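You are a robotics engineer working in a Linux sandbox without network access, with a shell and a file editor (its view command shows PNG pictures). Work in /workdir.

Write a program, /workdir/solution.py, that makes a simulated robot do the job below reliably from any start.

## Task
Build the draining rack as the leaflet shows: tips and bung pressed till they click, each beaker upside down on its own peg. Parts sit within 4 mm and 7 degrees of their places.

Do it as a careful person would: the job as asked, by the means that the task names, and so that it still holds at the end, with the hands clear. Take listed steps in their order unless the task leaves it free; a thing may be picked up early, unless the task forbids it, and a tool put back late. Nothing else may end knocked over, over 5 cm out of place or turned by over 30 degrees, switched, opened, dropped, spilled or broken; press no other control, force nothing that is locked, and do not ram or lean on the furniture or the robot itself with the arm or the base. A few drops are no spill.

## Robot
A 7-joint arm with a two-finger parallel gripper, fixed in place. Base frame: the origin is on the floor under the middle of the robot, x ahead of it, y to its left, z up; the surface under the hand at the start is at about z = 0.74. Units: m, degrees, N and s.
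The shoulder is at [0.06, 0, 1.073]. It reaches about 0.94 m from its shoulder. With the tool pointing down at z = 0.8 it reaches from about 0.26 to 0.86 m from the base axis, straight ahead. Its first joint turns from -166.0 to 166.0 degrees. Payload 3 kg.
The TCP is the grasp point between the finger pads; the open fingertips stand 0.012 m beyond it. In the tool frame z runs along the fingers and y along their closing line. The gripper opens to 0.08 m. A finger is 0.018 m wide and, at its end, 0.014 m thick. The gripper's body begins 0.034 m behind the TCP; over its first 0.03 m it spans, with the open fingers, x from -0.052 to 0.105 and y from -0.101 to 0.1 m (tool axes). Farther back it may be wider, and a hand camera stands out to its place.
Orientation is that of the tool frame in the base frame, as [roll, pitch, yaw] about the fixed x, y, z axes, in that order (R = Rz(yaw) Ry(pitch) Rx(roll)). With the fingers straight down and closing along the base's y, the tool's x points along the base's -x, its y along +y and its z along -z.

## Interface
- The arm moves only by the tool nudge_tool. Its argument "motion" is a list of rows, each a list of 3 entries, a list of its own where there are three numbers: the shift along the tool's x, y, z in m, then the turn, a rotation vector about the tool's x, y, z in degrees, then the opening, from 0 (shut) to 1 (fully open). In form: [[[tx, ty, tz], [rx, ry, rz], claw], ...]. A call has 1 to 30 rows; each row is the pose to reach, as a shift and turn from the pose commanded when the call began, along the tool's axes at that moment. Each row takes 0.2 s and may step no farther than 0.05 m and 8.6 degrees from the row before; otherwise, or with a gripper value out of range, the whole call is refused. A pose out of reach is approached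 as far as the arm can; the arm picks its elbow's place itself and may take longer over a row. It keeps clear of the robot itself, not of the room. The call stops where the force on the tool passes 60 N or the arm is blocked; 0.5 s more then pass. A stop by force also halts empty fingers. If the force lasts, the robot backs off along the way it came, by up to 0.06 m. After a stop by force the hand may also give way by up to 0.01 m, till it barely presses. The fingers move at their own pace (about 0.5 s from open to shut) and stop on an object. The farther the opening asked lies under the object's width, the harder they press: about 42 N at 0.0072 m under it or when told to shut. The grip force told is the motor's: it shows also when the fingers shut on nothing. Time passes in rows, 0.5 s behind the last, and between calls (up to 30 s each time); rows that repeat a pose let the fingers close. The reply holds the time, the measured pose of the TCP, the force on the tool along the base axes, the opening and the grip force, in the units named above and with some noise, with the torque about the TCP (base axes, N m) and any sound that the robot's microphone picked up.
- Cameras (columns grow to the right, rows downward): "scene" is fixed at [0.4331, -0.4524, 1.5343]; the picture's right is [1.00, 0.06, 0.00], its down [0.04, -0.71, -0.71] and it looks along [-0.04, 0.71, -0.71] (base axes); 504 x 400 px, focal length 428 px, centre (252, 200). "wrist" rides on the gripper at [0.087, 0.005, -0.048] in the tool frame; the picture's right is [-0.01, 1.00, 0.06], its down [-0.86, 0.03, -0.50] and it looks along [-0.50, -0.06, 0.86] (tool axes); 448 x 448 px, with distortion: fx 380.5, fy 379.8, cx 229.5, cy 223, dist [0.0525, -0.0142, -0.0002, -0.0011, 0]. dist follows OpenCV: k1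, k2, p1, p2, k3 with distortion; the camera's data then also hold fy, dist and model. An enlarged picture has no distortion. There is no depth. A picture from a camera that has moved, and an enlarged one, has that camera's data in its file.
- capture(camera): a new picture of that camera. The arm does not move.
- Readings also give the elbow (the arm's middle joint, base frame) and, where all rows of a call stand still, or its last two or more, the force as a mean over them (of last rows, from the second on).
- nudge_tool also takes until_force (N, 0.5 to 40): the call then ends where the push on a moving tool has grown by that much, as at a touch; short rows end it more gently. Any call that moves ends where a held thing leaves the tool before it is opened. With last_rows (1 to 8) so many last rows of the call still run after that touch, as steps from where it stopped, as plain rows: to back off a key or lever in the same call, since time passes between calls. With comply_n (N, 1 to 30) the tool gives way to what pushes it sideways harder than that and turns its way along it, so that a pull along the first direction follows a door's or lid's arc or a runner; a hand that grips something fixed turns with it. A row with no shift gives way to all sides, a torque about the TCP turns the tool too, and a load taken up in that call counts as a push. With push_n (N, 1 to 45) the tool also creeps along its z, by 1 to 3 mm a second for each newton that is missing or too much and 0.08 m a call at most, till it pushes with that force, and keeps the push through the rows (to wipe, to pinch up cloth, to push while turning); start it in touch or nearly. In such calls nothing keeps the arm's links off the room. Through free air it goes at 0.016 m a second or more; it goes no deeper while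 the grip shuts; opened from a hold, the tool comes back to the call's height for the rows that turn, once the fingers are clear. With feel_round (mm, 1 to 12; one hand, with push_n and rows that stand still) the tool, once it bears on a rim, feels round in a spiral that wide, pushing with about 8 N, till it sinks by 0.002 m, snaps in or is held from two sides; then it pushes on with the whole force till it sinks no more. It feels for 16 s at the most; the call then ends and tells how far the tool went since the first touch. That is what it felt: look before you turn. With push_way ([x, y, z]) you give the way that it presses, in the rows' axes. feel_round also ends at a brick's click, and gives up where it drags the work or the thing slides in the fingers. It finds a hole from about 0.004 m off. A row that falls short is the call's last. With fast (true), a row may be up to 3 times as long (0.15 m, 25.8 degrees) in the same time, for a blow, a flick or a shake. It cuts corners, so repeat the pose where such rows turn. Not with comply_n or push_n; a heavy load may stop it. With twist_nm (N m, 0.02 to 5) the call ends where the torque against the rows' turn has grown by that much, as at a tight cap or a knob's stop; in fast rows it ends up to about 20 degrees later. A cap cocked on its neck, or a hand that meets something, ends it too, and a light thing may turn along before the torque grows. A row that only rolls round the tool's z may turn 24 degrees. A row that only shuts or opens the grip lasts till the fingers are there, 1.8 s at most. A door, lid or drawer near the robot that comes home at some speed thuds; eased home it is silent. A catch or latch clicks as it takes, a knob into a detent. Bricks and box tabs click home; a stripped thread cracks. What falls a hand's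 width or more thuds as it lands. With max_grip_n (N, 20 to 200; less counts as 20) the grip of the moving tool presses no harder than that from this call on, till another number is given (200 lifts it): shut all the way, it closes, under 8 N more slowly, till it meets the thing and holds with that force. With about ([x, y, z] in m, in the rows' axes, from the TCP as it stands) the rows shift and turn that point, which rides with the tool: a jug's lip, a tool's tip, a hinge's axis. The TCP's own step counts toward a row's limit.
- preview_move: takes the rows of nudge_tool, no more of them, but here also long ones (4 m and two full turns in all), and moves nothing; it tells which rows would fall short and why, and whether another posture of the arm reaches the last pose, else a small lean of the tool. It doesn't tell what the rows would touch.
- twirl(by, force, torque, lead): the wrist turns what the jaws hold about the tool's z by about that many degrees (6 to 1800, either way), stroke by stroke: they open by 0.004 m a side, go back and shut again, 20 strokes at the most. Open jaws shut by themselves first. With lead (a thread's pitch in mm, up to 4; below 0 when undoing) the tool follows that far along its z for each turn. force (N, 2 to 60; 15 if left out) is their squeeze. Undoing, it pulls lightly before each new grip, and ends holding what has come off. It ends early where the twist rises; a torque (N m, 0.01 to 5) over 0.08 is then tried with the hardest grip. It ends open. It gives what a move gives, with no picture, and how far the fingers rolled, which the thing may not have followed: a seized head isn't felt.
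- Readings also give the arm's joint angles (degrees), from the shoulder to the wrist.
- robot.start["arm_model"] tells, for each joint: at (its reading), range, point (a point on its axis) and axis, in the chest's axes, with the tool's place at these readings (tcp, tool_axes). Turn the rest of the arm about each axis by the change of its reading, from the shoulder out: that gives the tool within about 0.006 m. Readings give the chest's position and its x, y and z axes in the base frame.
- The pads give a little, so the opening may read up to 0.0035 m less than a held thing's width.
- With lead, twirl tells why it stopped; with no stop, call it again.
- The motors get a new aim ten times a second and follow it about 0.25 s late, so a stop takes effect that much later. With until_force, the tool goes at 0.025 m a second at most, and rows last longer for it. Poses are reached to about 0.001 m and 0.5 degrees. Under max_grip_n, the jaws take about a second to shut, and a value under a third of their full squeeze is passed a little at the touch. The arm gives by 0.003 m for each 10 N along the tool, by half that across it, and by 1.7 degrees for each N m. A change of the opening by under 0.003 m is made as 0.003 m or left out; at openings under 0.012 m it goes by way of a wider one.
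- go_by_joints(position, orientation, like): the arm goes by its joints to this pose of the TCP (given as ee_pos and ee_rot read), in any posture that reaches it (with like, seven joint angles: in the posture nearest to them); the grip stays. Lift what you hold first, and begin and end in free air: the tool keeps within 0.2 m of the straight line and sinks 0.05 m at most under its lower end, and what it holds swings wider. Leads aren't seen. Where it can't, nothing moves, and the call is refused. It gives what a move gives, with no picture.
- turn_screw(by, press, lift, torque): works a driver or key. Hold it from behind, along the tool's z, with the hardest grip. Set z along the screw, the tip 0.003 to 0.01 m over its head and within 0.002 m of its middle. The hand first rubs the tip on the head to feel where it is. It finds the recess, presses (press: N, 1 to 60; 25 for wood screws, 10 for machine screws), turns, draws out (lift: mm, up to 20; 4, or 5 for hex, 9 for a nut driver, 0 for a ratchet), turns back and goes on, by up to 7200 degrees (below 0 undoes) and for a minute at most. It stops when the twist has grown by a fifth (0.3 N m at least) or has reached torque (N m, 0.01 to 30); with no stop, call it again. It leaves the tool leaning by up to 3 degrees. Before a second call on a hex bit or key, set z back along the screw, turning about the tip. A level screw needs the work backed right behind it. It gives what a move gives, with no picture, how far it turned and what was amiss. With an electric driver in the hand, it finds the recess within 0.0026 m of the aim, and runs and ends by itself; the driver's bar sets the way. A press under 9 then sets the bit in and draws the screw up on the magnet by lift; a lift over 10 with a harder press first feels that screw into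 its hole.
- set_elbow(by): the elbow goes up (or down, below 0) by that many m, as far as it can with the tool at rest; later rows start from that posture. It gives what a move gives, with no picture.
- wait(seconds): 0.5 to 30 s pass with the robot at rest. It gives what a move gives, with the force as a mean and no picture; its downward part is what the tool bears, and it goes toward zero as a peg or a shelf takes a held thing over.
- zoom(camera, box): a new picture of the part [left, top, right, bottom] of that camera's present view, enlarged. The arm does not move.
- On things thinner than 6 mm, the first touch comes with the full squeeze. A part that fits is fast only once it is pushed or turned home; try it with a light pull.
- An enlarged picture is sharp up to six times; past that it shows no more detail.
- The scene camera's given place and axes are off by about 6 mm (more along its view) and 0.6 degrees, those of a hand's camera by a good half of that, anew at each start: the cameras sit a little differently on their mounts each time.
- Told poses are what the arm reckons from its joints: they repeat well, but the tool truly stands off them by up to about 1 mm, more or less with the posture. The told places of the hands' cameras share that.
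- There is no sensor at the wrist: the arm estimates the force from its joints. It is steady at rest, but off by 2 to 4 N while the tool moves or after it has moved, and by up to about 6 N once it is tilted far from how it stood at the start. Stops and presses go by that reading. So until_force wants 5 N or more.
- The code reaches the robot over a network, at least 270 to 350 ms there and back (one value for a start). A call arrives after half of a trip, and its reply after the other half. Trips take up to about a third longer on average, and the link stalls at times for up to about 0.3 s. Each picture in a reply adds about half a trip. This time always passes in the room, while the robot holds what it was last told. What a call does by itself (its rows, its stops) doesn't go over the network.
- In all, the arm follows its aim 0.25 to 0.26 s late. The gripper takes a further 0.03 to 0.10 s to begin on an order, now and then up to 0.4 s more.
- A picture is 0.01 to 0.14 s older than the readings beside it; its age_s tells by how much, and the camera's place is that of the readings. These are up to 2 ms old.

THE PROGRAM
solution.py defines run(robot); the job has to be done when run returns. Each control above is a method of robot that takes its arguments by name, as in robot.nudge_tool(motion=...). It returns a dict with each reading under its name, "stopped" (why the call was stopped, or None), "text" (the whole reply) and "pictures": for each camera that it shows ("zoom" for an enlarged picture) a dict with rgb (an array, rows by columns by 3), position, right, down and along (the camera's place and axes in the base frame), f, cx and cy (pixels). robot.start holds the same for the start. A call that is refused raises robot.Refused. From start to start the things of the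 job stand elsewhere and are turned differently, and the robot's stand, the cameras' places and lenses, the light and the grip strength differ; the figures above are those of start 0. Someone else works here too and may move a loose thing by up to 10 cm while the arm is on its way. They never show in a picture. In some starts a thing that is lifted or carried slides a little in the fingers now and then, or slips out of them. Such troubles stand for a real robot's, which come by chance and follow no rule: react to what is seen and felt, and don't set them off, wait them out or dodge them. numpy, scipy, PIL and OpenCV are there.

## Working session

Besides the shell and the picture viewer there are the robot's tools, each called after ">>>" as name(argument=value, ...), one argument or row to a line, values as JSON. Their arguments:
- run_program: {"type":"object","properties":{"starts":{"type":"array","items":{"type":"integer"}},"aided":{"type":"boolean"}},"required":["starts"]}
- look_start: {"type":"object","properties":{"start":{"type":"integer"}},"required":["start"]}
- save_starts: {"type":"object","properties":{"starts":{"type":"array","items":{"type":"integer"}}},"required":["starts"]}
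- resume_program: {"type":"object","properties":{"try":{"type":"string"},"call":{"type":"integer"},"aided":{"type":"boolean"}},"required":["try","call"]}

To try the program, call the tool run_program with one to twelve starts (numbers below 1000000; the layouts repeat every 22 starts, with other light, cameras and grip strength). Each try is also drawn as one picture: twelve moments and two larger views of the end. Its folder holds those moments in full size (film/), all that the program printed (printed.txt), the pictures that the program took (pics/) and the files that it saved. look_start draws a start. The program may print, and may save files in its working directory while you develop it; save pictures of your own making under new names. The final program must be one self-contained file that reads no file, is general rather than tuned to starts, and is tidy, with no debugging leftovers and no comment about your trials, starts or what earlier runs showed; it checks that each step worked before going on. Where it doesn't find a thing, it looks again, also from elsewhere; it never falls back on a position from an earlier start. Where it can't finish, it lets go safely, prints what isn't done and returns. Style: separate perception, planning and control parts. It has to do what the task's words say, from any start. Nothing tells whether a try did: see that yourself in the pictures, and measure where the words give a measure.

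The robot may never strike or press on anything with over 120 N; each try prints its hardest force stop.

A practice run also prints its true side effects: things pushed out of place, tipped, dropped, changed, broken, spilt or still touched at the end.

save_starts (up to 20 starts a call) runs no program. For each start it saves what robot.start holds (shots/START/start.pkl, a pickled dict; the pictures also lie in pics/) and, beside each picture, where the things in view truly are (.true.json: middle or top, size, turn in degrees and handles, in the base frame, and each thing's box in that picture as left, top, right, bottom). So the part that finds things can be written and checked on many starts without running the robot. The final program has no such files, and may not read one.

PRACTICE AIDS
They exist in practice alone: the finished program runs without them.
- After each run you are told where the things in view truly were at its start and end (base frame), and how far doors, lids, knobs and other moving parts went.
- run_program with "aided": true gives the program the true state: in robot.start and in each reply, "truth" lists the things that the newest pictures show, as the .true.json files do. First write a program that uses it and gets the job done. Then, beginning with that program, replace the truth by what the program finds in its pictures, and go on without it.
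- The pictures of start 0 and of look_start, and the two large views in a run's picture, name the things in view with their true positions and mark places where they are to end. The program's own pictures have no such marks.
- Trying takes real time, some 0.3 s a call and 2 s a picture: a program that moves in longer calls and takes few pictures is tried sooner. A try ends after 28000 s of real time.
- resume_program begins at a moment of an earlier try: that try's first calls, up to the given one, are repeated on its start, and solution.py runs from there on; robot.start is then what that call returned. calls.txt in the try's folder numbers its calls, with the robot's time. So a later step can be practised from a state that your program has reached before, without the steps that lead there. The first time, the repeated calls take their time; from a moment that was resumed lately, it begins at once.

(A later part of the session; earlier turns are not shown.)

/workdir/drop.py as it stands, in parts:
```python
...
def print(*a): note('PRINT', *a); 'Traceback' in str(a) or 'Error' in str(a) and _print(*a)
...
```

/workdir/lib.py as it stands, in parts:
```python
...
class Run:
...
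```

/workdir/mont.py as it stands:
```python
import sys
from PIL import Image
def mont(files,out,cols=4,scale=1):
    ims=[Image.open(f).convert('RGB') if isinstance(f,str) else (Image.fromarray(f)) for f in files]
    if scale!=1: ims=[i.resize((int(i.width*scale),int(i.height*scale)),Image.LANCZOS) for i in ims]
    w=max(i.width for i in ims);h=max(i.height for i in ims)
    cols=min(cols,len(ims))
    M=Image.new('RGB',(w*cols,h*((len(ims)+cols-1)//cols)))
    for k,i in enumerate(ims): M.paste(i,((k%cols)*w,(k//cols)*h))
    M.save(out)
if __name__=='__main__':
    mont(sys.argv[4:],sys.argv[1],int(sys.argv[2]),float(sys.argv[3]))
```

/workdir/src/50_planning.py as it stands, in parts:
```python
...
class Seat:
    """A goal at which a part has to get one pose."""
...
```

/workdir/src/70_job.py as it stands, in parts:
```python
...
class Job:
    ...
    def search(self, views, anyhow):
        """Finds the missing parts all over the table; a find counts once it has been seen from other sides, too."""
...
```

>>> run_program(
  starts=[0,1,2,3,4,5,6,7,8,9,10,49],
  aided=true,
)

```text
start 0: the program ran to its end; ended at 1262 s after 605 calls; force stops 0; side effects: none; picture: runs/023_start0/film.png
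truly, at the start (base frame, m): rack base middle [0.451, 0.34, 0.756], turned -46.0 degrees; plate hoop middle [0.579, 0.137, 0.789], turned -70.0 degrees; plate hoop middle [0.596, 0.09, 0.789], turned -70.0 degrees; plate hoop middle [0.612, 0.044, 0.789], turned -70.0 degrees; cup peg middle [0.679, 0.146, 0.793], turned -126.0 degrees; blue beaker middle [0.376, 0.806, 0.774], turned -2.0 degrees; cup peg middle [0.665, 0.085, 0.793], turned -163.0 degrees; yellow beaker middle [0.231, 0.596, 0.778], turned -15.0 degrees; cup peg middle [0.685, 0.055, 0.793], turned -160.0 degrees; red beaker middle [0.36, 0.656, 0.778], turned -171.0 degrees; cup peg middle [0.709, -0.033, 0.793], turned 72.0 degrees; green beaker middle [0.245, 0.68, 0.778], turned 10.0 degrees; chopstick pot middle [0.319, 0.591, 0.783], turned 91.0 degrees; pot insert middle [0.636, -0.053, 0.795], turned -141.0 degrees; sponge dish middle [0.506, 0.022, 0.756], turned -89.0 degrees; dish grate middle [0.541, -0.069, 0.762], turned -16.0 degrees
truly, at the end (base frame, m): rack base middle [0.452, 0.34, 0.756], turned -46.0 degrees; plate hoop middle [0.323, 0.412, 0.801], turned -46.0 degrees; plate hoop middle [0.347, 0.386, 0.801], turned -46.0 degrees; plate hoop middle [0.374, 0.359, 0.801], turned -46.0 degrees; cup peg middle [0.404, 0.456, 0.806], turned -63.0 degrees; blue beaker middle [0.405, 0.456, 0.83], turned -158.0 degrees; cup peg middle [0.566, 0.288, 0.806], turned -86.0 degrees; yellow beaker middle [0.46, 0.4, 0.83], turned -34.0 degrees; red beaker middle [0.513, 0.343, 0.83], turned 155.0 degrees; green beaker middle [0.245, 0.68, 0.778], turned 10.0 degrees; chopstick pot middle [0.413, 0.319, 0.795], turned 94.0 degrees; pot insert middle [0.413, 0.318, 0.811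], turned -100.0 degrees; sponge dish middle [0.475, 0.254, 0.768], turned 134.0 degrees; dish grate middle [0.475, 0.254, 0.778], turned 134.0 degrees; drain bung middle [0.519, 0.207, 0.769], turned -138.0 degrees; leaflet middle [0.64, 0.518, 0.872], turned -57.0 degrees
real 1755 s, cpu 225 s, 605 calls
hoop 164 ok 199; peg 302 ok 340; tip 450 FAIL 539

start 1: the program ran to its end; ended at 2150 s after 973 calls; force stops 0; side effects: none; picture: runs/023_start1/film.png
truly, at the start (base frame, m): rack base middle [0.467, 0.45, 0.753], turned -49.0 degrees; plate hoop middle [0.569, 0.239, 0.786], turned -39.0 degrees; plate hoop middle [0.606, 0.209, 0.786], turned -39.0 degrees; plate hoop middle [0.643, 0.178, 0.786], turned -39.0 degrees; cup peg middle [0.647, 0.284, 0.789], turned -6.0 degrees; red beaker middle [0.278, 0.721, 0.774], turned -18.0 degrees; cup peg middle [0.674, 0.258, 0.79], turned -39.0 degrees; yellow beaker middle [0.379, 0.766, 0.774], turned 4.0 degrees; cup peg middle [0.718, 0.222, 0.79], turned -39.0 degrees; blue beaker middle [0.36, 0.689, 0.774], turned 26.0 degrees; cup peg middle [0.748, 0.17, 0.789], turned 28.0 degrees; green beaker middle [0.224, 0.782, 0.774], turned 81.0 degrees; chopstick pot middle [0.243, 0.849, 0.78], turned -84.0 degrees; pot insert middle [0.68, 0.143, 0.791], turned -64.0 degrees; sponge dish middle [0.543, 0.143, 0.753], turned -129.0 degrees; dish grate middle [0.625, 0.07, 0.759], turned -153.0 degrees
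truly, at the end (base frame, m): rack base middle [0.469, 0.451, 0.753], turned -49.0 degrees; plate hoop middle [0.501, 0.601, 0.742], turned -65.0 degrees; plate hoop middle [0.348, 0.527, 0.797], turned -49.0 degrees; plate hoop middle [0.371, 0.5, 0.797], turned -49.0 degrees; red beaker middle [0.427, 0.564, 0.825], turned -77.0 degrees; yellow beaker middle [0.478, 0.508, 0.825], turned -127.0 degrees; blue beaker middle [0.53, 0.439, 0.825], turned 26.0 degrees; cup peg middle [0.692, 0.193, 0.749], turned 175.0 degrees; green beaker middle [0.224, 0.782, 0.774], turned 81.0 degrees; chopstick pot middle [0.429, 0.433, 0.792], turned -17.0 degrees; pot insert middle [0.428, 0.433, 0.806], turned -33.0 degrees; sponge dish middle [0.469, 0.173, 0.758], turned 43.0 degrees; dish grate middle [0.626, 0.071, 0.759], turned -153.0 degrees; peg tip middle [0.292, 0.592, 0.748], turned 58.0 degrees; drain bung middle [0.527, 0.32, 0.766], turned -143.0 degrees
real 2671 s, cpu 475 s, 973 calls
dish 64 FAIL 122; bung 137 ok 262; hoop 274 FAIL 414; pot 429 ok 502; insert 514 FAIL 559; peg 647 FAIL 755; tip 812 ok 847; beaker 924 FAIL 969

start 2: the program ran to its end; ended at 1680 s after 811 calls; force stops 0; side effects: none; picture: runs/023_start2/film.png
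truly, at the start (base frame, m): rack base middle [0.561, 0.234, 0.746], turned -165.0 degrees; plate hoop middle [0.664, -0.07, 0.78], turned -91.0 degrees; plate hoop middle [0.663, -0.119, 0.78], turned -91.0 degrees; plate hoop middle [0.662, -0.169, 0.78], turned -91.0 degrees; cup peg middle [0.759, -0.101, 0.784], turned 81.0 degrees; yellow beaker middle [0.639, 0.509, 0.768], turned 110.0 degrees; cup peg middle [0.747, -0.142, 0.785], turned -91.0 degrees; green beaker middle [0.617, 0.431, 0.768], turned -179.0 degrees; cup peg middle [0.746, -0.177, 0.784], turned -107.0 degrees; blue beaker middle [0.709, 0.604, 0.764], turned -36.0 degrees; cup peg middle [0.735, -0.237, 0.784], turned 107.0 degrees; red beaker middle [0.537, 0.577, 0.768], turned 0.0 degrees; chopstick pot middle [0.389, 0.546, 0.77], turned -107.0 degrees; pot insert middle [0.672, -0.222, 0.786], turned -11.0 degrees; sponge dish middle [0.566, -0.097, 0.746], turned 8.0 degrees; dish grate middle [0.553, -0.231, 0.752], turned -91.0 degrees
truly, at the end (base frame, m): rack base middle [0.561, 0.234, 0.746], turned -165.0 degrees; plate hoop middle [0.686, 0.314, 0.792], turned 15.0 degrees; plate hoop middle [0.651, 0.305, 0.792], turned 15.0 degrees; plate hoop middle [0.616, 0.295, 0.792], turned 15.0 degrees; yellow beaker middle [0.686, 0.221, 0.821], turned 89.0 degrees; green beaker middle [0.609, 0.201, 0.821], turned -70.0 degrees; blue beaker middle [0.536, 0.18, 0.821], turned -86.0 degrees; cup peg middle [0.46, 0.16, 0.797], turned 144.0 degrees; red beaker middle [0.682, 0.065, 0.764], turned -57.0 degrees; chopstick pot middle [0.56, 0.28, 0.786], turned 178.0 degrees; pot insert middle [0.51, 0.252, 0.807], turned -126.0 degrees; sponge dish middle [0.475, 0.256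, 0.758], turned 15.0 degrees; dish grate middle [0.475, 0.257, 0.768], turned 15.0 degrees; peg tip middle [0.611, 0.393, 0.744], turned 88.0 degrees; drain bung middle [0.411, 0.24, 0.759], turned -1.0 degrees; leaflet middle [0.89, 0.2, 0.863], turned -85.0 degrees
real 2222 s, cpu 289 s, 811 calls
dish 62 ok 93; bung 105 ok 139; grate 151 ok 180; hoop 244 ok 279; pot 291 ok 304; insert 316 FAIL 361; peg 437 ok 450; tip 570 FAIL 744

start 3: the program ran to its end; ended at 1778 s after 831 calls; force stops 0; side effects: rack tip3 on the floor; picture: runs/023_start3/film.png
truly, at the start (base frame, m): rack base middle [0.538, -0.036, 0.763], turned -100.0 degrees; plate hoop middle [0.504, -0.267, 0.794], turned -84.0 degrees; plate hoop middle [0.51, -0.314, 0.794], turned -84.0 degrees; plate hoop middle [0.515, -0.36, 0.794], turned -84.0 degrees; cup peg middle [0.58, -0.287, 0.798], turned 59.0 degrees; red beaker middle [0.704, 0.411, 0.784], turned -130.0 degrees; cup peg middle [0.568, -0.334, 0.798], turned 110.0 degrees; yellow beaker middle [0.62, 0.381, 0.784], turned 131.0 degrees; cup peg middle [0.614, -0.367, 0.798], turned 98.0 degrees; blue beaker middle [0.799, 0.314, 0.779], turned -57.0 degrees; cup peg middle [0.627, -0.425, 0.798], turned -16.0 degrees; green beaker middle [0.586, 0.295, 0.784], turned -120.0 degrees; chopstick pot middle [0.527, 0.238, 0.789], turned -76.0 degrees; pot insert middle [0.55, -0.45, 0.8], turned 110.0 degrees; sponge dish middle [0.429, -0.296, 0.763], turned -85.0 degrees; dish grate middle [0.42, -0.461, 0.768], turned 9.0 degrees
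truly, at the end (base frame, m): rack base middle [0.539, -0.039, 0.763], turned -100.0 degrees; plate hoop middle [0.575, 0.157, 0.757], turned 65.0 degrees; plate hoop middle [0.521, 0.099, 0.806], turned -101.0 degrees; plate hoop middle [0.515, 0.065, 0.806], turned 80.0 degrees; red beaker middle [0.599, 0.06, 0.833], turned -163.0 degrees; cup peg middle [0.588, -0.01, 0.81], turned 151.0 degrees; yellow beaker middle [0.62, 0.381, 0.784], turned 131.0 degrees; blue beaker middle [0.574, -0.083, 0.833], turned -133.0 degrees; cup peg middle [0.684, -0.228, 0.755], turned 169.0 degrees; green beaker middle [0.581, 0.295, 0.784], turned -119.0 degrees; chopstick pot middle [0.5, -0.021, 0.8], turned -84.0 degrees; pot insert middle [0.499, -0.021, 0.815], turned 132.0 degrees; sponge dish middle [0.486, -0.104, 0.774], turned -100.0 degrees; dish grate middle [0.486, -0.103, 0.783], turned 80.0 degrees; peg tip middle [0.646, 0.26, 0.758], turned -46.0 degrees; drain bung middle [0.476, -0.159, 0.781], turned 168.0 degrees
real 2276 s, cpu 334 s, 831 calls
bung 86 ok 252; hoop 284 FAIL 401; pot 415 ok 429; peg 536 FAIL 591; tip 629 FAIL 674; beaker 733 ok 825

start 4: the program ran to its end; ended at 2505 s after 1050 calls; force stops 0; side effects: none; picture: runs/023_start4/film.png
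truly, at the start (base frame, m): rack base middle [0.535, 0.122, 0.762], turned -87.0 degrees; plate hoop middle [0.539, -0.111, 0.797], turned -78.0 degrees; plate hoop middle [0.549, -0.161, 0.797], turned -78.0 degrees; plate hoop middle [0.56, -0.212, 0.797], turned -78.0 degrees; cup peg middle [0.643, -0.08, 0.801], turned -116.0 degrees; yellow beaker middle [0.62, 0.377, 0.785], turned 139.0 degrees; cup peg middle [0.639, -0.165, 0.802], turned -78.0 degrees; red beaker middle [0.73, 0.556, 0.781], turned 161.0 degrees; cup peg middle [0.652, -0.226, 0.802], turned -78.0 degrees; green beaker middle [0.632, 0.51, 0.785], turned -46.0 degrees; cup peg middle [0.647, -0.262, 0.801], turned -179.0 degrees; blue beaker middle [0.533, 0.52, 0.785], turned -64.0 degrees; chopstick pot middle [0.53, 0.42, 0.791], turned 164.0 degrees; pot insert middle [0.566, -0.273, 0.803], turned 66.0 degrees; sponge dish middle [0.442, -0.169, 0.762], turned -112.0 degrees; dish grate middle [0.449, -0.264, 0.768], turned 9.0 degrees
truly, at the end (base frame, m): rack base middle [0.535, 0.123, 0.762], turned -87.0 degrees; plate hoop middle [0.483, 0.267, 0.81], turned -87.0 degrees; plate hoop middle [0.485, 0.23, 0.81], turned -87.0 degrees; plate hoop middle [0.692, 0.096, 0.751], turned -93.0 degrees; yellow beaker middle [0.577, 0.246, 0.84], turned 125.0 degrees; red beaker middle [0.581, 0.165, 0.84], turned -131.0 degrees; cup peg middle [0.585, 0.085, 0.815], turned -11.0 degrees; green beaker middle [0.632, 0.51, 0.785], turned -46.0 degrees; cup peg middle [0.626, -0.477, 0.754], turned 89.0 degrees; blue beaker middle [0.533, 0.52, 0.785], turned -64.0 degrees; chopstick pot middle [0.49, 0.133, 0.803], turned 165.0 degrees; pot insert middle [0.553, -0.276, 0.803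], turned 75.0 degrees; sponge dish middle [0.493, 0.04, 0.775], turned 93.0 degrees; dish grate middle [0.494, 0.042, 0.795], turned 93.0 degrees; peg tip middle [0.363, 0.341, 0.753], turned -104.0 degrees; peg tip middle [0.502, 0.496, 0.76], turned -153.0 degrees
real 3209 s, cpu 397 s, 1050 calls
grate 106 FAIL 151; hoop 234 FAIL 289; pot 303 ok 381; insert no drop FAIL 635; peg 685 FAIL 826; tip 840 FAIL 1002

start 5: the program ran to its end; ended at 1824 s after 785 calls; force stops 3, the hardest at 72 N; side effects: none; picture: runs/023_start5/film.png
truly, at the start (base frame, m): rack base middle [0.548, 0.336, 0.751], turned -51.0 degrees; plate hoop middle [0.635, 0.134, 0.785], turned -57.0 degrees; plate hoop middle [0.662, 0.092, 0.785], turned -57.0 degrees; plate hoop middle [0.689, 0.05, 0.785], turned -57.0 degrees; cup peg middle [0.695, 0.155, 0.788], turned 123.0 degrees; red beaker middle [0.381, 0.644, 0.773], turned -7.0 degrees; cup peg middle [0.734, 0.136, 0.788], turned 45.0 degrees; blue beaker middle [0.443, 0.79, 0.769], turned -42.0 degrees; cup peg middle [0.777, 0.069, 0.789], turned -57.0 degrees; yellow beaker middle [0.226, 0.5, 0.769], turned 116.0 degrees; cup peg middle [0.793, 0.035, 0.788], turned -13.0 degrees; green beaker middle [0.365, 0.496, 0.773], turned -147.0 degrees; chopstick pot middle [0.482, 0.578, 0.779], turned -89.0 degrees; pot insert middle [0.728, -0.001, 0.79], turned -61.0 degrees; sponge dish middle [0.567, 0.056, 0.751], turned 14.0 degrees; dish grate middle [0.652, -0.048, 0.757], turned -31.0 degrees
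truly, at the end (base frame, m): rack base middle [0.548, 0.336, 0.751], turned -51.0 degrees; plate hoop middle [0.426, 0.418, 0.797], turned -51.0 degrees; plate hoop middle [0.447, 0.405, 0.807], turned -58.0 degrees; plate hoop middle [0.688, 0.052, 0.785], turned -57.0 degrees; cup peg middle [0.789, -0.203, 0.743], turned 122.0 degrees; red beaker middle [0.507, 0.453, 0.826], turned -24.0 degrees; blue beaker middle [0.56, 0.395, 0.826], turned 55.0 degrees; yellow beaker middle [0.596, 0.458, 0.76], turned 42.0 degrees; cup peg middle [0.609, 0.335, 0.801], turned 6.0 degrees; green beaker middle [0.359, 0.325, 0.769], turned -151.0 degrees; chopstick pot middle [0.507, 0.318, 0.791], turned -109.0 degrees; pot insert middle [0.508, 0.318, 0.806], turned -22.0 degrees; sponge dish middle [0.564, 0.248, 0.763], turned -51.0 degrees; dish grate middle [0.563, 0.248, 0.773], turned -51.0 degrees; peg tip middle [0.245, 0.592, 0.746], turned 44.0 degrees; peg tip middle [0.609, 0.335, 0.849], turned 98.0 degrees
real 2391 s, cpu 390 s, 785 calls
hoop 206 FAIL 262; hoop no drop FAIL 319; pot 333 ok 346; peg 379 FAIL 550; tip 593 ok 622; beaker 722 FAIL 777

start 6: the program ran to its end; ended at 2116 s after 959 calls; force stops 1, the hardest at 60 N; side effects: none; picture: runs/023_start6/film.png
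truly, at the start (base frame, m): rack base middle [0.458, 0.292, 0.753], turned -159.0 degrees; plate hoop middle [0.629, 0.164, 0.786], turned -57.0 degrees; plate hoop middle [0.655, 0.124, 0.786], turned -57.0 degrees; plate hoop middle [0.682, 0.084, 0.786], turned -57.0 degrees; cup peg middle [0.703, 0.199, 0.79], turned -57.0 degrees; green beaker middle [0.224, 0.544, 0.775], turned -141.0 degrees; cup peg middle [0.735, 0.151, 0.79], turned -57.0 degrees; red beaker middle [0.223, 0.644, 0.775], turned -136.0 degrees; cup peg middle [0.776, 0.126, 0.789], turned 114.0 degrees; blue beaker middle [0.366, 0.762, 0.771], turned 58.0 degrees; cup peg middle [0.797, 0.054, 0.79], turned -57.0 degrees; yellow beaker middle [0.11, 0.541, 0.771], turned -77.0 degrees; chopstick pot middle [0.274, 0.705, 0.78], turned -25.0 degrees; pot insert middle [0.689, -0.01, 0.791], turned -58.0 degrees; sponge dish middle [0.564, 0.064, 0.753], turned -75.0 degrees; dish grate middle [0.613, -0.045, 0.759], turned -56.0 degrees
truly, at the end (base frame, m): rack base middle [0.457, 0.291, 0.753], turned -159.0 degrees; plate hoop middle [0.569, 0.379, 0.798], turned 21.0 degrees; plate hoop middle [0.536, 0.366, 0.798], turned 21.0 degrees; plate hoop middle [0.778, -0.167, 0.743], turned 30.0 degrees; cup peg middle [0.578, 0.29, 0.802], turned -47.0 degrees; green beaker middle [0.506, 0.552, 0.763], turned -138.0 degrees; cup peg middle [0.508, 0.263, 0.802], turned -76.0 degrees; red beaker middle [0.508, 0.263, 0.825], turned 169.0 degrees; cup peg middle [0.438, 0.236, 0.802], turned 137.0 degrees; blue beaker middle [0.464, 0.788, 0.762], turned -176.0 degrees; yellow beaker middle [0.368, 0.21, 0.825], turned -126.0 degrees; chopstick pot middle [0.453, 0.335, 0.792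], turned -75.0 degrees; pot insert middle [0.738, 0.067, 0.765], turned -36.0 degrees; sponge dish middle [0.371, 0.304, 0.765], turned -159.0 degrees; dish grate middle [0.372, 0.303, 0.774], turned 21.0 degrees; peg tip middle [0.438, 0.236, 0.847], turned 33.0 degrees
real 2486 s, cpu 376 s, 959 calls
dish 61 ok 91; bung 103 FAIL 184; grate 199 ok 229; hoop 310 FAIL 392; pot 406 ok 436; insert 448 FAIL 505; peg 544 ok 579; tip 641 ok 666; beaker 788 FAIL 881; beaker no drop FAIL 928

start 7: the program ran to its end; ended at 1644 s after 786 calls; force stops 0; side effects: none; picture: runs/023_start7/film.png
truly, at the start (base frame, m): rack base middle [0.464, 0.18, 0.764], turned -92.0 degrees; plate hoop middle [0.517, -0.041, 0.797], turned -83.0 degrees; plate hoop middle [0.522, -0.089, 0.797], turned -83.0 degrees; plate hoop middle [0.528, -0.136, 0.797], turned -83.0 degrees; cup peg middle [0.598, -0.043, 0.801], turned -83.0 degrees; yellow beaker middle [0.548, 0.55, 0.786], turned 117.0 degrees; cup peg middle [0.605, -0.1, 0.801], turned -83.0 degrees; red beaker middle [0.456, 0.617, 0.786], turned 74.0 degrees; cup peg middle [0.601, -0.132, 0.8], turned -99.0 degrees; green beaker middle [0.582, 0.465, 0.786], turned 10.0 degrees; cup peg middle [0.621, -0.195, 0.8], turned 2.0 degrees; blue beaker middle [0.656, 0.584, 0.782], turned -147.0 degrees; chopstick pot middle [0.283, 0.589, 0.787], turned -147.0 degrees; pot insert middle [0.565, -0.209, 0.802], turned -68.0 degrees; sponge dish middle [0.43, -0.117, 0.764], turned 170.0 degrees; dish grate middle [0.429, -0.224, 0.77], turned -70.0 degrees
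truly, at the end (base frame, m): rack base middle [0.464, 0.18, 0.764], turned -92.0 degrees; plate hoop middle [0.427, 0.318, 0.808], turned -91.0 degrees; plate hoop middle [0.426, 0.286, 0.808], turned -92.0 degrees; plate hoop middle [0.424, 0.247, 0.808], turned -92.0 degrees; cup peg middle [0.512, 0.293, 0.813], turned -43.0 degrees; yellow beaker middle [0.515, 0.304, 0.836], turned 86.0 degrees; cup peg middle [0.51, 0.216, 0.813], turned -68.0 degrees; red beaker middle [0.477, 0.251, 0.795], turned 15.0 degrees; green beaker middle [0.507, 0.141, 0.836], turned -36.0 degrees; blue beaker middle [0.506, 0.068, 0.836], turned -140.0 degrees; chopstick pot middle [0.423, 0.194, 0.803], turned 157.0 degrees; pot insert middle [0.423, 0.194, 0.818], turned -34.0 degrees; sponge dish middle [0.419, 0.107, 0.776], turned 88.0 degrees; dish grate middle [0.42, 0.108, 0.786], turned -92.0 degrees; peg tip middle [0.51, 0.216, 0.858], turned 176.0 degrees; drain bung middle [0.418, 0.045, 0.777], turned 51.0 degrees
real 2141 s, cpu 308 s, 786 calls
dish 64 ok 94; hoop 173 ok 234; pot 271 ok 285; insert 297 FAIL 342; peg 356 ok 387; tip 470 ok 505; beaker 678 FAIL 738

start 8: the program ran to its end; ended at 2028 s after 889 calls; force stops 0; side effects: none; picture: runs/023_start8/film.png
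truly, at the start (base frame, m): rack base middle [0.558, 0.265, 0.747], turned -88.0 degrees; plate hoop middle [0.606, 0.036, 0.778], turned -99.0 degrees; plate hoop middle [0.599, -0.011, 0.778], turned -99.0 degrees; plate hoop middle [0.591, -0.057, 0.778], turned -99.0 degrees; cup peg middle [0.683, 0.011, 0.783], turned -99.0 degrees; red beaker middle [0.546, 0.507, 0.768], turned 64.0 degrees; cup peg middle [0.689, -0.026, 0.782], turned -145.0 degrees; blue beaker middle [0.546, 0.596, 0.768], turned -163.0 degrees; cup peg middle [0.666, -0.101, 0.783], turned -99.0 degrees; green beaker middle [0.532, 0.671, 0.768], turned -130.0 degrees; cup peg middle [0.657, -0.157, 0.783], turned -99.0 degrees; yellow beaker middle [0.46, 0.532, 0.768], turned 170.0 degrees; chopstick pot middle [0.429, 0.667, 0.773], turned 177.0 degrees; pot insert middle [0.615, -0.163, 0.787], turned -2.0 degrees; sponge dish middle [0.483, -0.022, 0.747], turned -110.0 degrees; dish grate middle [0.492, -0.125, 0.752], turned 41.0 degrees
truly, at the end (base frame, m): rack base middle [0.558, 0.265, 0.747], turned -88.0 degrees; plate hoop middle [0.512, 0.398, 0.79], turned -88.0 degrees; plate hoop middle [0.708, 0.188, 0.775], turned -17.0 degrees; plate hoop middle [0.515, 0.328, 0.79], turned -88.0 degrees; red beaker middle [0.598, 0.377, 0.817], turned 110.0 degrees; cup peg middle [0.694, 0.204, 0.739], turned -8.0 degrees; blue beaker middle [0.727, -0.538, 0.756], turned -47.0 degrees; cup peg middle [0.6, 0.303, 0.794], turned -56.0 degrees; green beaker middle [0.532, 0.671, 0.768], turned -130.0 degrees; cup peg middle [0.603, 0.23, 0.794], turned -59.0 degrees; yellow beaker middle [0.399, 0.345, 0.764], turned 166.0 degrees; chopstick pot middle [0.516, 0.276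, 0.784], turned 143.0 degrees; pot insert middle [0.636, 0.193, 0.754], turned 82.0 degrees; sponge dish middle [0.52, 0.191, 0.758], turned -87.0 degrees; dish grate middle [0.52, 0.19, 0.767], turned 92.0 degrees; peg tip middle [0.322, 0.61, 0.742], turned -61.0 degrees
real 2559 s, cpu 473 s, 889 calls
dish 62 ok 92; bung no drop FAIL 199; hoop 281 FAIL 330; insert 388 FAIL 496; peg 536 FAIL 650; tip 716 FAIL 774; beaker 810 FAIL 885

start 9: the program ran to its end; ended at 1663 s after 773 calls; force stops 0; side effects: none; picture: runs/023_start9/film.png
truly, at the start (base frame, m): rack base middle [0.417, 0.346, 0.754], turned -39.0 degrees; plate hoop middle [0.58, 0.194, 0.789], turned -34.0 degrees; plate hoop middle [0.622, 0.165, 0.789], turned -34.0 degrees; plate hoop middle [0.665, 0.136, 0.789], turned -34.0 degrees; cup peg middle [0.638, 0.26, 0.794], turned -34.0 degrees; blue beaker middle [0.294, 0.773, 0.772], turned 116.0 degrees; cup peg middle [0.684, 0.206, 0.792], turned -60.0 degrees; yellow beaker middle [0.069, 0.616, 0.777], turned -106.0 degrees; cup peg middle [0.718, 0.195, 0.792], turned 122.0 degrees; green beaker middle [0.343, 0.594, 0.777], turned -81.0 degrees; cup peg middle [0.798, 0.135, 0.792], turned -114.0 degrees; red beaker middle [0.168, 0.642, 0.777], turned 14.0 degrees; chopstick pot middle [0.216, 0.703, 0.783], turned 20.0 degrees; pot insert middle [0.724, 0.083, 0.795], turned -93.0 degrees; sponge dish middle [0.568, 0.076, 0.754], turned -136.0 degrees; dish grate middle [0.646, 0.019, 0.76], turned -168.0 degrees
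truly, at the end (base frame, m): rack base middle [0.417, 0.346, 0.754], turned -39.0 degrees; plate hoop middle [-0.055, 0.728, 0.742], turned 151.0 degrees; plate hoop middle [0.276, 0.405, 0.801], turned -39.0 degrees; plate hoop middle [0.306, 0.38, 0.801], turned -40.0 degrees; cup peg middle [0.354, 0.46, 0.806], turned -21.0 degrees; blue beaker middle [0.355, 0.461, 0.831], turned 81.0 degrees; yellow beaker middle [0.418, 0.409, 0.831], turned -150.0 degrees; green beaker middle [0.479, 0.358, 0.831], turned -115.0 degrees; cup peg middle [0.911, 0.25, 0.746], turned -156.0 degrees; red beaker middle [0.168, 0.642, 0.777], turned 14.0 degrees; chopstick pot middle [0.379, 0.32, 0.795], turned 5.0 degrees; pot insert middle [0.379, 0.319, 0.811], turned -56.0 degrees; sponge dish middle [0.451, 0.26, 0.766], turned 140.0 degrees; dish grate middle [0.827, -0.103, 0.755], turned 30.0 degrees; peg tip middle [0.173, 0.573, 0.749], turned 138.0 degrees; drain bung middle [0.502, 0.217, 0.767], turned 50.0 degrees
real 2264 s, cpu 353 s, 773 calls
bung 85 ok 111; grate 123 FAIL 204; hoop 218 FAIL 356; insert 391 ok 421; peg 506 FAIL 585; beaker 737 ok 767

start 10: the program ran to its end; ended at 1615 s after 746 calls; force stops 1, the hardest at 72 N; side effects: none; picture: runs/023_start10/film.png
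truly, at the start (base frame, m): rack base middle [0.369, 0.474, 0.765], turned -44.0 degrees; plate hoop middle [0.552, 0.323, 0.8], turned -54.0 degrees; plate hoop middle [0.583, 0.281, 0.8], turned -54.0 degrees; plate hoop middle [0.613, 0.24, 0.8], turned -54.0 degrees; cup peg middle [0.605, 0.368, 0.803], turned 43.0 degrees; red beaker middle [0.172, 0.73, 0.787], turned 113.0 degrees; cup peg middle [0.666, 0.316, 0.804], turned -54.0 degrees; blue beaker middle [0.139, 0.8, 0.787], turned 89.0 degrees; cup peg middle [0.703, 0.266, 0.804], turned -54.0 degrees; yellow beaker middle [0.232, 0.66, 0.787], turned 54.0 degrees; cup peg middle [0.748, 0.194, 0.803], turned 125.0 degrees; green beaker middle [0.081, 0.752, 0.787], turned 75.0 degrees; chopstick pot middle [0.126, 0.654, 0.794], turned 2.0 degrees; pot insert middle [0.654, 0.193, 0.805], turned 58.0 degrees; sponge dish middle [0.484, 0.239, 0.765], turned 26.0 degrees; dish grate middle [0.559, 0.135, 0.771], turned 47.0 degrees
truly, at the end (base frame, m): rack base middle [0.369, 0.474, 0.765], turned -44.0 degrees; plate hoop middle [0.232, 0.544, 0.812], turned -44.0 degrees; plate hoop middle [0.26, 0.517, 0.812], turned -44.0 degrees; plate hoop middle [0.287, 0.491, 0.812], turned -44.0 degrees; red beaker middle [0.315, 0.593, 0.842], turned 104.0 degrees; blue beaker middle [0.373, 0.537, 0.842], turned 10.0 degrees; cup peg middle [0.478, 0.516, 0.757], turned 51.0 degrees; yellow beaker middle [0.431, 0.481, 0.842], turned 13.0 degrees; chopstick pot middle [0.483, 0.556, 0.777], turned -127.0 degrees; pot insert middle [0.654, 0.193, 0.805], turned 58.0 degrees; sponge dish middle [0.397, 0.386, 0.777], turned 136.0 degrees; dish grate middle [0.396, 0.386, 0.787], turned 136.0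 degrees; peg tip middle [0.043, 0.68, 0.76], turned 156.0 degrees; drain bung middle [0.444, 0.339, 0.778], turned -173.0 degrees; leaflet middle [0.615, 0.598, 0.881], turned -45.0 degrees; parts tray middle [0.597, 0.226, 0.759], turned -54.0 degrees
real 2166 s, cpu 290 s, 746 calls
dish 64 ok 94; bung 145 ok 190; grate 202 ok 232; hoop 244 ok 257; pot 316 FAIL 383; peg 445 FAIL 537; tip 602 ok 659

start 49: the program ran to its end; ended at 1369 s after 655 calls; force stops 0; side effects: none; picture: runs/023_start49/film.png
truly, at the start (base frame, m): rack base middle [0.548, 0.336, 0.751], turned -51.0 degrees; plate hoop middle [0.635, 0.134, 0.785], turned -57.0 degrees; plate hoop middle [0.662, 0.092, 0.785], turned -57.0 degrees; plate hoop middle [0.689, 0.05, 0.785], turned -57.0 degrees; cup peg middle [0.695, 0.155, 0.788], turned 123.0 degrees; red beaker middle [0.381, 0.644, 0.773], turned -7.0 degrees; cup peg middle [0.734, 0.136, 0.788], turned 45.0 degrees; blue beaker middle [0.443, 0.79, 0.769], turned -42.0 degrees; cup peg middle [0.777, 0.069, 0.789], turned -57.0 degrees; yellow beaker middle [0.228, 0.501, 0.769], turned 116.0 degrees; cup peg middle [0.793, 0.035, 0.788], turned -13.0 degrees; green beaker middle [0.365, 0.496, 0.773], turned -147.0 degrees; chopstick pot middle [0.482, 0.578, 0.779], turned -89.0 degrees; pot insert middle [0.728, -0.001, 0.79], turned -61.0 degrees; sponge dish middle [0.567, 0.056, 0.751], turned 14.0 degrees; dish grate middle [0.652, -0.048, 0.757], turned -31.0 degrees
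truly, at the end (base frame, m): rack base middle [0.549, 0.336, 0.751], turned -51.0 degrees; plate hoop middle [0.423, 0.42, 0.797], turned -51.0 degrees; plate hoop middle [0.47, 0.377, 0.797], turned 62.0 degrees; plate hoop middle [0.472, 0.361, 0.797], turned -51.0 degrees; red beaker middle [0.508, 0.455, 0.826], turned -25.0 degrees; cup peg middle [0.61, 0.494, 0.743], turned 42.0 degrees; blue beaker middle [0.56, 0.394, 0.826], turned 60.0 degrees; yellow beaker middle [0.609, 0.336, 0.826], turned 87.0 degrees; green beaker middle [0.358, 0.325, 0.769], turned -149.0 degrees; chopstick pot middle [0.507, 0.318, 0.791], turned -68.0 degrees; pot insert middle [0.506, 0.318, 0.806], turned -28.0 degrees; sponge dish middle [0.564, 0.248, 0.763], turned -51.0 degrees; dish grate middle [0.565, 0.248, 0.773], turned -51.0 degrees; peg tip middle [0.307, 0.687, 0.746], turned -129.0 degrees; drain bung middle [0.605, 0.198, 0.764], turned 144.0 degrees; leaflet middle [0.739, 0.518, 0.868], turned -49.0 degrees
real 2012 s, cpu 273 s, 655 calls
hoop 173 FAIL 219; pot 260 ok 273; peg 328 FAIL 446; tip 532 ok 566; beaker 618 ok 649
```

```bash
cd /workdir && cat > /tmp/a.py <<'E'
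from lib import *
r=Run('023_start1')
for n in r.shots:
    if 275<n<283:
        t=r.calls[n-1][2].get('truth'); print(n,type(t),len(t))
t=r.calls[[n for n in r.shots if n>275][0]-1][2]['truth']
print([x for x in t if 'hoop' in x['name']][:2])
E
python3 /tmp/a.py | cut -c1-900
cat > ev.py <<'E'
import sys,re,glob
# ev.py kind runs... : compact event trail after each forced drop
kinds=sys.argv[1].split(','); only=None
for d in sys.argv[2:]:
    L=open(d+'/dev.txt').read().split('\n'); out=None
    for l in L:
        w=l.split()
        if len(w)<2: continue
        if w[1]=='DROP':
            if out: print(' '.join(out))
            out=None
            if w[2] in kinds: kind=w[2]; out=['\n*',d.split('start')[1],'@'+w[0],kind,'h'+l.split('height ')[1].strip()+':']
            continue
        if not out: continue
        num=lambda s:','.join('%.0f'%float(x) for x in re.search(r'\[([^]]*)\]',s).group(1).split())
        e=None
        if w[1]=='found': e='F%s(%s s%s t%s)'%('' if w[2]==kind else w[2],num(l),re.search(r'>0([\d.]+)',l).group(1),re.search(r'tilt (\d+)',l).group(1))
        elif w[1]=='TAKE': e='T%s@%s(%s %s c%s)'%('' if w[2]==kind else w[2],w[0],'Seat' if 'Seat' in l else 'Spot',re.search(r'tilt (\S+)',l).group(1),re.search(r'cost (\d+)',l).group(1))
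        elif w[1]=='SEARCH_EVERYWHERE': e='EVERY'
        elif w[1]=='PRINT':
            e=next((v for k,v in {'nowhere':'nowhere','no room':'noroom','no longer':'gone','met something':'met','get hold':'nohold','left the tool':'left','slipped':'slipped',"as it sits":'badhold','lined up':'lineup',"go into":'nogo',"sit right":'nosit','touch down':'notouch','in the way':'inway','free way':'noway','stopped':'STOP'}.items() if k in l),l[-40:])+'!'
        elif w[1]=='SEATED': e='SEATED%s@%s'%(w[4][0],w[0])
        elif w[1]=='FAILED': e='FAILED'
        if e and not (e==out[-1] or (len(out)>6 and e[0]!='T' and e[:10]==out[-2][:10] and 'noroom!' in (e,out[-1]))): out.append(e)
        if w[1]=='FAILED' or (w[1]=='TAKE' and 'Seat' in l and w[2]!=kind): print(' '.join(out).strip()); out=None
    if out: print(' '.join(out).strip())
E
python3 ev.py hoop,peg runs/023* | sed 's/ left! / /; s/ STOP! / /' | grep -v '^$' | cut -c1-520
```

```text
278 <class 'list'> 16
280 <class 'list'> 16
282 <class 'list'> 16
[{'name': 'plate hoop', 'centre': [0.5, 0.6, 0.742], 'size': [0.012, 0.06, 0.088], 'yaw': -66.0, 'tilt': 88, 'foot_top_z': [0.735, 0.75]}, {'name': 'plate hoop', 'centre': [0.606, 0.209, 0.786], 'size': [0.012, 0.06, 0.088], 'yaw': -39.0, 'tilt': 5, 'foot_top_z': [0.741, 0.83]}]
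* 0 @164 hoop h79: F(595,93,789 s.54 t8) T@174(Seat 8>0 c2) SEATEDT@199 T@199(Seat 5>0 c2) SEATEDT@225 Tpot@225(Seat 0>0 c0)
* 0 @302 peg h124: F(602,191,755 s.39 t80) T@312(Seat 80>0 c11) SEATEDT@340 T@340(Seat 1>0 c0) SEATEDT@365 T@365(Seat 0>0 c0) SEATEDT@390 Ttip@390(Seat 1>0 c1)
* 1 @274 hoop h63: EVERY F(498,600,740 s.44 t88) F(498,600,741 s.41 t88) T@318(Seat 5>0 c1) SEATEDT@341 T@341(Seat 4>0 c2) SEATEDT@364 noroom! F(538,647,740 s.52 t91) F(536,648,744 s.58 t91) noroom! F(534,654,741 s.58 t96) F(538,644,740 s.59 t93) noroom! F(499,600,743 s.45 t88) F(501,602,741 s.49 t87) noroom! FAILED
* 1 @647 peg h64: F(691,194,750 s.54 t92) T@657(Seat 92>0 c19) met! F(691,193,750 s.48 t92) T@675(Seat 92>0 c27) met! F(691,194,750 s.47 t92) T@693(Seat 92>0 c31) met! F(691,194,750 s.50 t93) T@711(Seat 93>0 c34) met! F(691,194,750 s.49 t92) T@729(Seat 92>0 c36) met! F(691,193,750 s.49 t92) T@747(Seat 92>0 c39) met! FAILED
* 10 @244 hoop h46: F(232,543,812 s.50 t1) SEATEDT@257 T@257(Seat 4>0 c2) SEATEDT@280 T@280(Seat 4>0 c2) SEATEDT@303 Tpot@303(Seat 0>0 c0)
* 10 @445 peg h58: F(479,516,756 s.39 t93) T@455(Seat 0>0 c0) SEATEDT@478 noroom! F(477,514,765 s.29 t82) F(479,516,757 s.36 t93) noroom! F(477,514,765 s.28 t81) F(479,516,757 s.37 t93) noroom! F(477,514,765 s.28 t82) F(479,516,757 s.36 t93) noroom! FAILED
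* 2 @244 hoop h138: F(662,-168,780 s.55 t8) T@254(Seat 8>0 c2) SEATEDT@279 Tpot@279(Seat 0>0 c0)
* 2 @437 peg h48: F(610,201,799 s.51 t0) SEATEDT@450 T@450(Seat 0>0 c0) F(620,135,748 s.47 t105) T@471(Seat 105>0 c16) SEATEDT@513 T@513(Seat 0>0 c0) SEATEDT@539 Tbeaker@539(Spot 0>0 c0) Ttip@558(Seat 0>0 c2)
* 3 @284 hoop h53: F(573,156,757 s.45 t89) T@294(Seat 6>0 c1) SEATEDT@319 T@319(Seat 5>0 c2) SEATEDT@342 noroom! F(573,156,758 s.48 t90) F(574,156,758 s.49 t90) noroom! F(573,156,757 s.48 t90) F(574,156,758 s.49 t91) noroom! FAILED
* 3 @536 peg h66: F(684,-229,756 s.37 t91) noroom! FAILED
* 4 @234 hoop h63: F(692,97,750 s.43 t87) noroom! F(693,97,751 s.45 t88) F(693,97,751 s.47 t88) noroom! F(693,96,750 s.47 t88) FAILED
* 4 @685 peg h66: F(638,-164,802 s.50 t0) T@695(Seat 0>0 c0) SEATEDT@720 T@720(Seat 0>0 c0) SEATEDT@745 T@745(Spot 92>92 c7) F(626,-477,754 s.60 t92) noroom! FAILED
* 49 @173 hoop h124: EVERY nowhere! FAILED
* 49 @328 peg h47: F(611,494,743 s.31 t93) T@338(Seat 0>0 c0) SEATEDT@363 T@363(Seat 0>0 c0) SEATEDT@389 noroom! F(611,494,744 s.27 t91) F(611,494,744 s.26 t91) noroom! FAILED
* 5 @206 hoop h55: F(447,406,807 s.39 t16) noroom! F(689,50,785 s.48 t6) F(689,51,785 s.48 t5) noroom! F(689,50,785 s.46 t6) F(689,50,785 s.48 t6) noroom! FAILED
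* 5 @379 peg h109: F(705,264,758 s.42 t90) T@389(Spot 90>92 c6) F(789,-204,744 s.55 t92) T@417(Seat 0>0 c0) SEATEDT@442 T@442(Seat 0>0 c0) SEATEDT@469 T@469(Seat 0>0 c0) SEATEDT@495 noroom! F(789,-203,744 s.53 t92) F(789,-204,744 s.55 t92) noroom! F(789,-203,744 s.55 t92) F(789,-204,744 s.55 t92) noroom! F(789,-203,744 s.55 t92) F(789,-203,744 s.53 t92) noroom! FAILED
* 6 @310 hoop h124: F(731,308,744 s.45 t89) T@320(Spot 89>88 c6) F(779,-169,742 s.52 t84) noroom! FAILED
* 6 @544 peg h68: F(735,150,791 s.49 t0) T@554(Seat 0>0 c0) SEATEDT@579 T@579(Seat 0>0 c0) SEATEDT@603 T@603(Seat 0>0 c0) SEATEDT@628 Ttip@628(Seat 3>0 c1)
* 7 @173 hoop h62: F(542,1,770 s.53 t89) T@183(Spot 89>88 c6) F(775,-121,754 s.53 t88) T@208(Seat 88>0 c18) SEATEDT@234 T@234(Seat 4>0 c2) SEATEDT@259 Tpot@259(Seat 0>0 c0)
* 7 @356 peg h48: F(513,292,823 s.56 t2) SEATEDT@387 T@387(Seat 0>0 c0) SEATEDT@411 T@411(Seat 0>0 c0) SEATEDT@434 T@434(Seat 0>0 c0) SEATEDT@458 Ttip@458(Seat 1>0 c0)
* 8 @281 hoop h62: EVERY F(707,188,787 s.25 t1) nowhere! FAILED
* 8 @536 peg h64: F(694,204,740 s.37 t93) T@546(Seat 0>0 c0) SEATEDT@571 T@571(Seat 0>0 c0) SEATEDT@596 noroom! F(695,204,739 s.33 t93) F(695,204,740 s.35 t92) noroom! FAILED
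* 9 @218 hoop h46: F(285,432,754 s.42 t101) T@228(Spot 101>88 c8) F(-55,729,740 s.50 t85) T@254(Seat 5>0 c0) SEATEDT@278 T@278(Seat 4>0 c2) SEATEDT@302 noroom! F(-55,729,740 s.49 t85) F(-55,729,739 s.51 t85) noroom! F(-55,728,740 s.49 t85) F(-55,729,740 s.50 t85) noroom! FAILED
* 9 @506 peg h68: F(632,264,791 s.27 t11) T@516(Seat 11>0 c0) gone! F(742,188,794 s.25 t5) T@529(Seat 5>0 c0) gone! EVERY F(910,249,749 s.56 t91) F(911,250,746 s.52 t94) noroom! F(913,252,743 s.60 t95) noway! FAILED
```

```bash
cd /workdir && python3 - <<'E'
s=open('ev.py').read()
s=s.replace("print(' '.join(out).strip())","emit(out)").replace("print(' '.join(out))","emit(out)")
s=s.replace("kinds=sys","""def emit(out):
    t=' '.join(out).strip().replace(' left! ',' ',1)
    t=re.sub(r' T\\w*@\\d+\\(Seat \\d>0 c\\d\\) SEATEDT@\\d+',' .',t); t=re.sub(r' T[a-z]+@\\d+\\(Seat[^)]*\\)$','',t)
    t=re.sub(r'(noroom!)( F\\([^)]*\\)| noroom!)+',r'\\1+',t); print(t)
kinds=sys""")
open('ev.py','w').write(s)
E
for k in tip beaker bung insert pot dish grate; do python3 ev.py $k runs/023*; done | cut -c1-430
```

```text
* 0 @450 tip h154: STOP! F(474,416,766 s.52 t88) . noroom!+ FAILED
* 1 @812 tip h127: STOP! F(475,508,856 s.60 t10) T@823(Seat 10>0 c1) SEATEDT@847 T@847(Seat 2>0 c15) SEATEDT@873
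* 10 @602 tip h154: STOP! F(-5,705,763 s.57 t90) T@612(Spot 90>36 c15) F(-131,785,756 s.83 t0) .
* 2 @570 tip h137: STOP! F(611,392,744 s.58 t89) . Tbeaker@604(Spot 0>0 c0) . . noroom!+ FAILED
* 3 @629 tip h135: STOP! EVERY nowhere! FAILED
* 4 @840 tip h136: STOP! EVERY F(502,496,760 s.46 t89) F(502,497,760 s.46 t90) T@884(Seat 0>0 c1) gone! F(361,150,753 s.81 t1) . . noroom!+ FAILED
* 49 @532 tip h153 still held: STOP! .
* 5 @593 tip h132: STOP! F(560,394,858 s.63 t6) SEATEDT@622 Tbeaker@622(Spot 0>0 c0) .
* 6 @641 tip h127: STOP! F(578,289,857 s.64 t1) SEATEDT@666 . Tbeaker@691(Spot 0>0 c0) . Tbeaker@733(Spot 0>0 c0) .
* 7 @470 tip h126: STOP! F(545,399,756 s.67 t2) . Tbeaker@505(Spot 0>0 c0) . T@549(Seat 1>0 c4) gone! F(403,567,760 s.79 t0) . T@586(Seat 2>0 c14) met! F(545,399,756 s.71 t1) T@602(Seat 1>0 c21) nohold! F(545,397,756 s.68 t1) T@622(Seat 1>0 c21) SEATEDT@647
* 8 @716 tip h136: STOP! F(610,358,754 s.62 t177) noroom! FAILED
* 1 @924 beaker h132: STOP! EVERY nowhere! FAILED
* 3 @733 beaker h151: STOP! EVERY F(663,320,775 s.55 t93) F(663,320,775 s.56 t93) T@779(Spot 93>16 c10) F(575,583,780 s.79 t0) . 831 PRINT The rack is built.!
* 49 @618 beaker h152: STOP! F(220,712,769 s.58 t0) . 655 PRINT The rack is built.!
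* 5 @722 beaker h151: STOP! F(597,459,761 s.50 t95) noroom! FAILED
* 6 @788 beaker h157: STOP! EVERY F(507,551,764 s.62 t93) F(507,551,764 s.60 t93) noroom! FAILED
* 7 @678 beaker h131: STOP! F(477,251,795 s.49 t106) noroom!+ FAILED
* 8 @810 beaker h130: STOP! F(668,273,764 s.43 t180) T@820(Spot 180>114 c16) notouch! EVERY nowhere! FAILED
* 9 @737 beaker h154: STOP! F(401,644,773 s.71 t0) . 773 PRINT The rack is built.!
* 1 @137 bung h64: STOP! F(484,434,762 s.35 t27) T@147(Seat 27>0 c6) gone! F(484,434,762 s.27 t16) T@160(Seat 16>0 c5) gone! F(483,433,764 s.39 t75) T@177(Spot 75>8 c16) gone! F(483,434,764 s.40 t75) T@192(Spot 75>8 c16) gone! F(483,433,764 s.39 t73) T@207(Spot 73>8 c15) F(796,-49,749 s.71 t0) .
* 10 @145 bung h65: STOP! F(304,545,777 s.61 t0) .
* 2 @105 bung h65: STOP! F(468,483,746 s.81 t1) .
* 3 @86 bung h48: STOP! F(532,-146,773 s.50 t89) T@96(Spot 89>90 c4) F(439,-632,757 s.66 t90) noroom!+ T@131(Seat 2>0 c1) SEATEDF@171 nosit! SEATEDF@175 nosit! T@176(Seat 10>0 c5) SEATEDF@214 nosit! SEATEDF@233 nosit! SEATEDT@252
* 6 @103 bung h70: STOP! F(381,556,754 s.77 t180) T@113(Spot 180>114 c13) F(14,729,749 s.66 t90) noroom! FAILED
* 9 @85 bung h40: STOP! F(503,217,769 s.46 t1) SEATEDT@111
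* 1 @514 insert h109: STOP! EVERY nowhere! FAILED
* 2 @316 insert h112: STOP! EVERY nowhere! FAILED
* 6 @448 insert h126: STOP! F(739,67,766 s.65 t90) noroom!+ FAILED
* 7 @297 insert h108: STOP! EVERY nowhere! FAILED
* 8 @388 insert h118: STOP! F(638,185,755 s.69 t109) T@398(Spot 109>100 c6) met! F(638,185,754 s.60 t109) T@416(Spot 109>100 c16) met! F(638,185,754 s.60 t109) T@434(Spot 109>100 c19) met! F(638,185,754 s.60 t109) T@452(Spot 109>100 c22) met! F(638,185,754 s.60 t109) T@470(Spot 109>100 c25) met! F(638,185,754 s.60 t109) T@488(Spot 109>100 c28) met! FAILED
* 9 @391 insert h126: STOP! F(723,85,794 s.60 t0) .
* 1 @429 pot h118: STOP! F(285,700,768 s.58 t90) Fbeaker(238,724,773 s.61 t1) Tbeaker@439(Spot 1>0 c0) T@457(Spot 90>16 c11) F(796,-48,775 s.57 t0) .
* 10 @316 pot h137: STOP! F(344,673,789 s.62 t0) T@326(Seat 0>0 c0) F(483,555,777 s.46 t90) noroom!+ FAILED
* 2 @291 pot h45: STOP! F(561,281,786 s.60 t0) SEATEDT@304
* 3 @415 pot h44: STOP! F(500,-21,800 s.48 t0) SEATEDT@429
* 4 @303 pot h146: STOP! F(604,437,779 s.50 t90) Tbeaker@313(Spot 0>0 c0) T@333(Spot 90>16 c14) Finsert(554,-273,803 s.65 t1) F(630,-479,787 s.44 t1) Fpeg(657,-293,798 s.24 t10) .
* 49 @260 pot h45: STOP! F(507,317,790 s.54 t0) SEATEDT@273
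* 5 @333 pot h46: STOP! F(508,318,791 s.47 t0) SEATEDT@346
* 6 @406 pot h69: STOP! F(293,690,780 s.56 t1) .
* 7 @271 pot h44: STOP! F(422,194,802 s.53 t0) SEATEDT@285
* 1 @64 dish h123: STOP! F(469,173,759 s.80 t163) noroom!+ FAILED
* 10 @64 dish h124: STOP! F(476,257,764 s.65 t0) . Tpot@94(Spot 0>0 c0) Tbeaker@114(Spot 0>0 c0)
* 2 @62 dish h109: STOP! F(568,-93,746 s.66 t0) .
* 6 @61 dish h63: STOP! F(444,277,770 s.60 t8) .
* 7 @64 dish h123: STOP! F(445,22,778 s.57 t22) T@74(Seat 22>0 c7) SEATEDT@94
* 8 @62 dish h64: STOP! F(512,66,752 s.57 t8) .
* 10 @202 grate h124: STOP! F(535,200,770 s.63 t0) .
* 2 @151 grate h124: STOP! F(583,-59,758 s.65 t7) .
* 4 @106 grate h57: STOP! EVERY nowhere! FAILED
* 6 @199 grate h121: STOP! F(552,131,765 s.68 t8) .
* 9 @123 grate h123: STOP! F(544,75,759 s.68 t138) T@134(Spot 138>138 c2) F(828,-103,755 s.79 t138) noroom!+ FAILED
```

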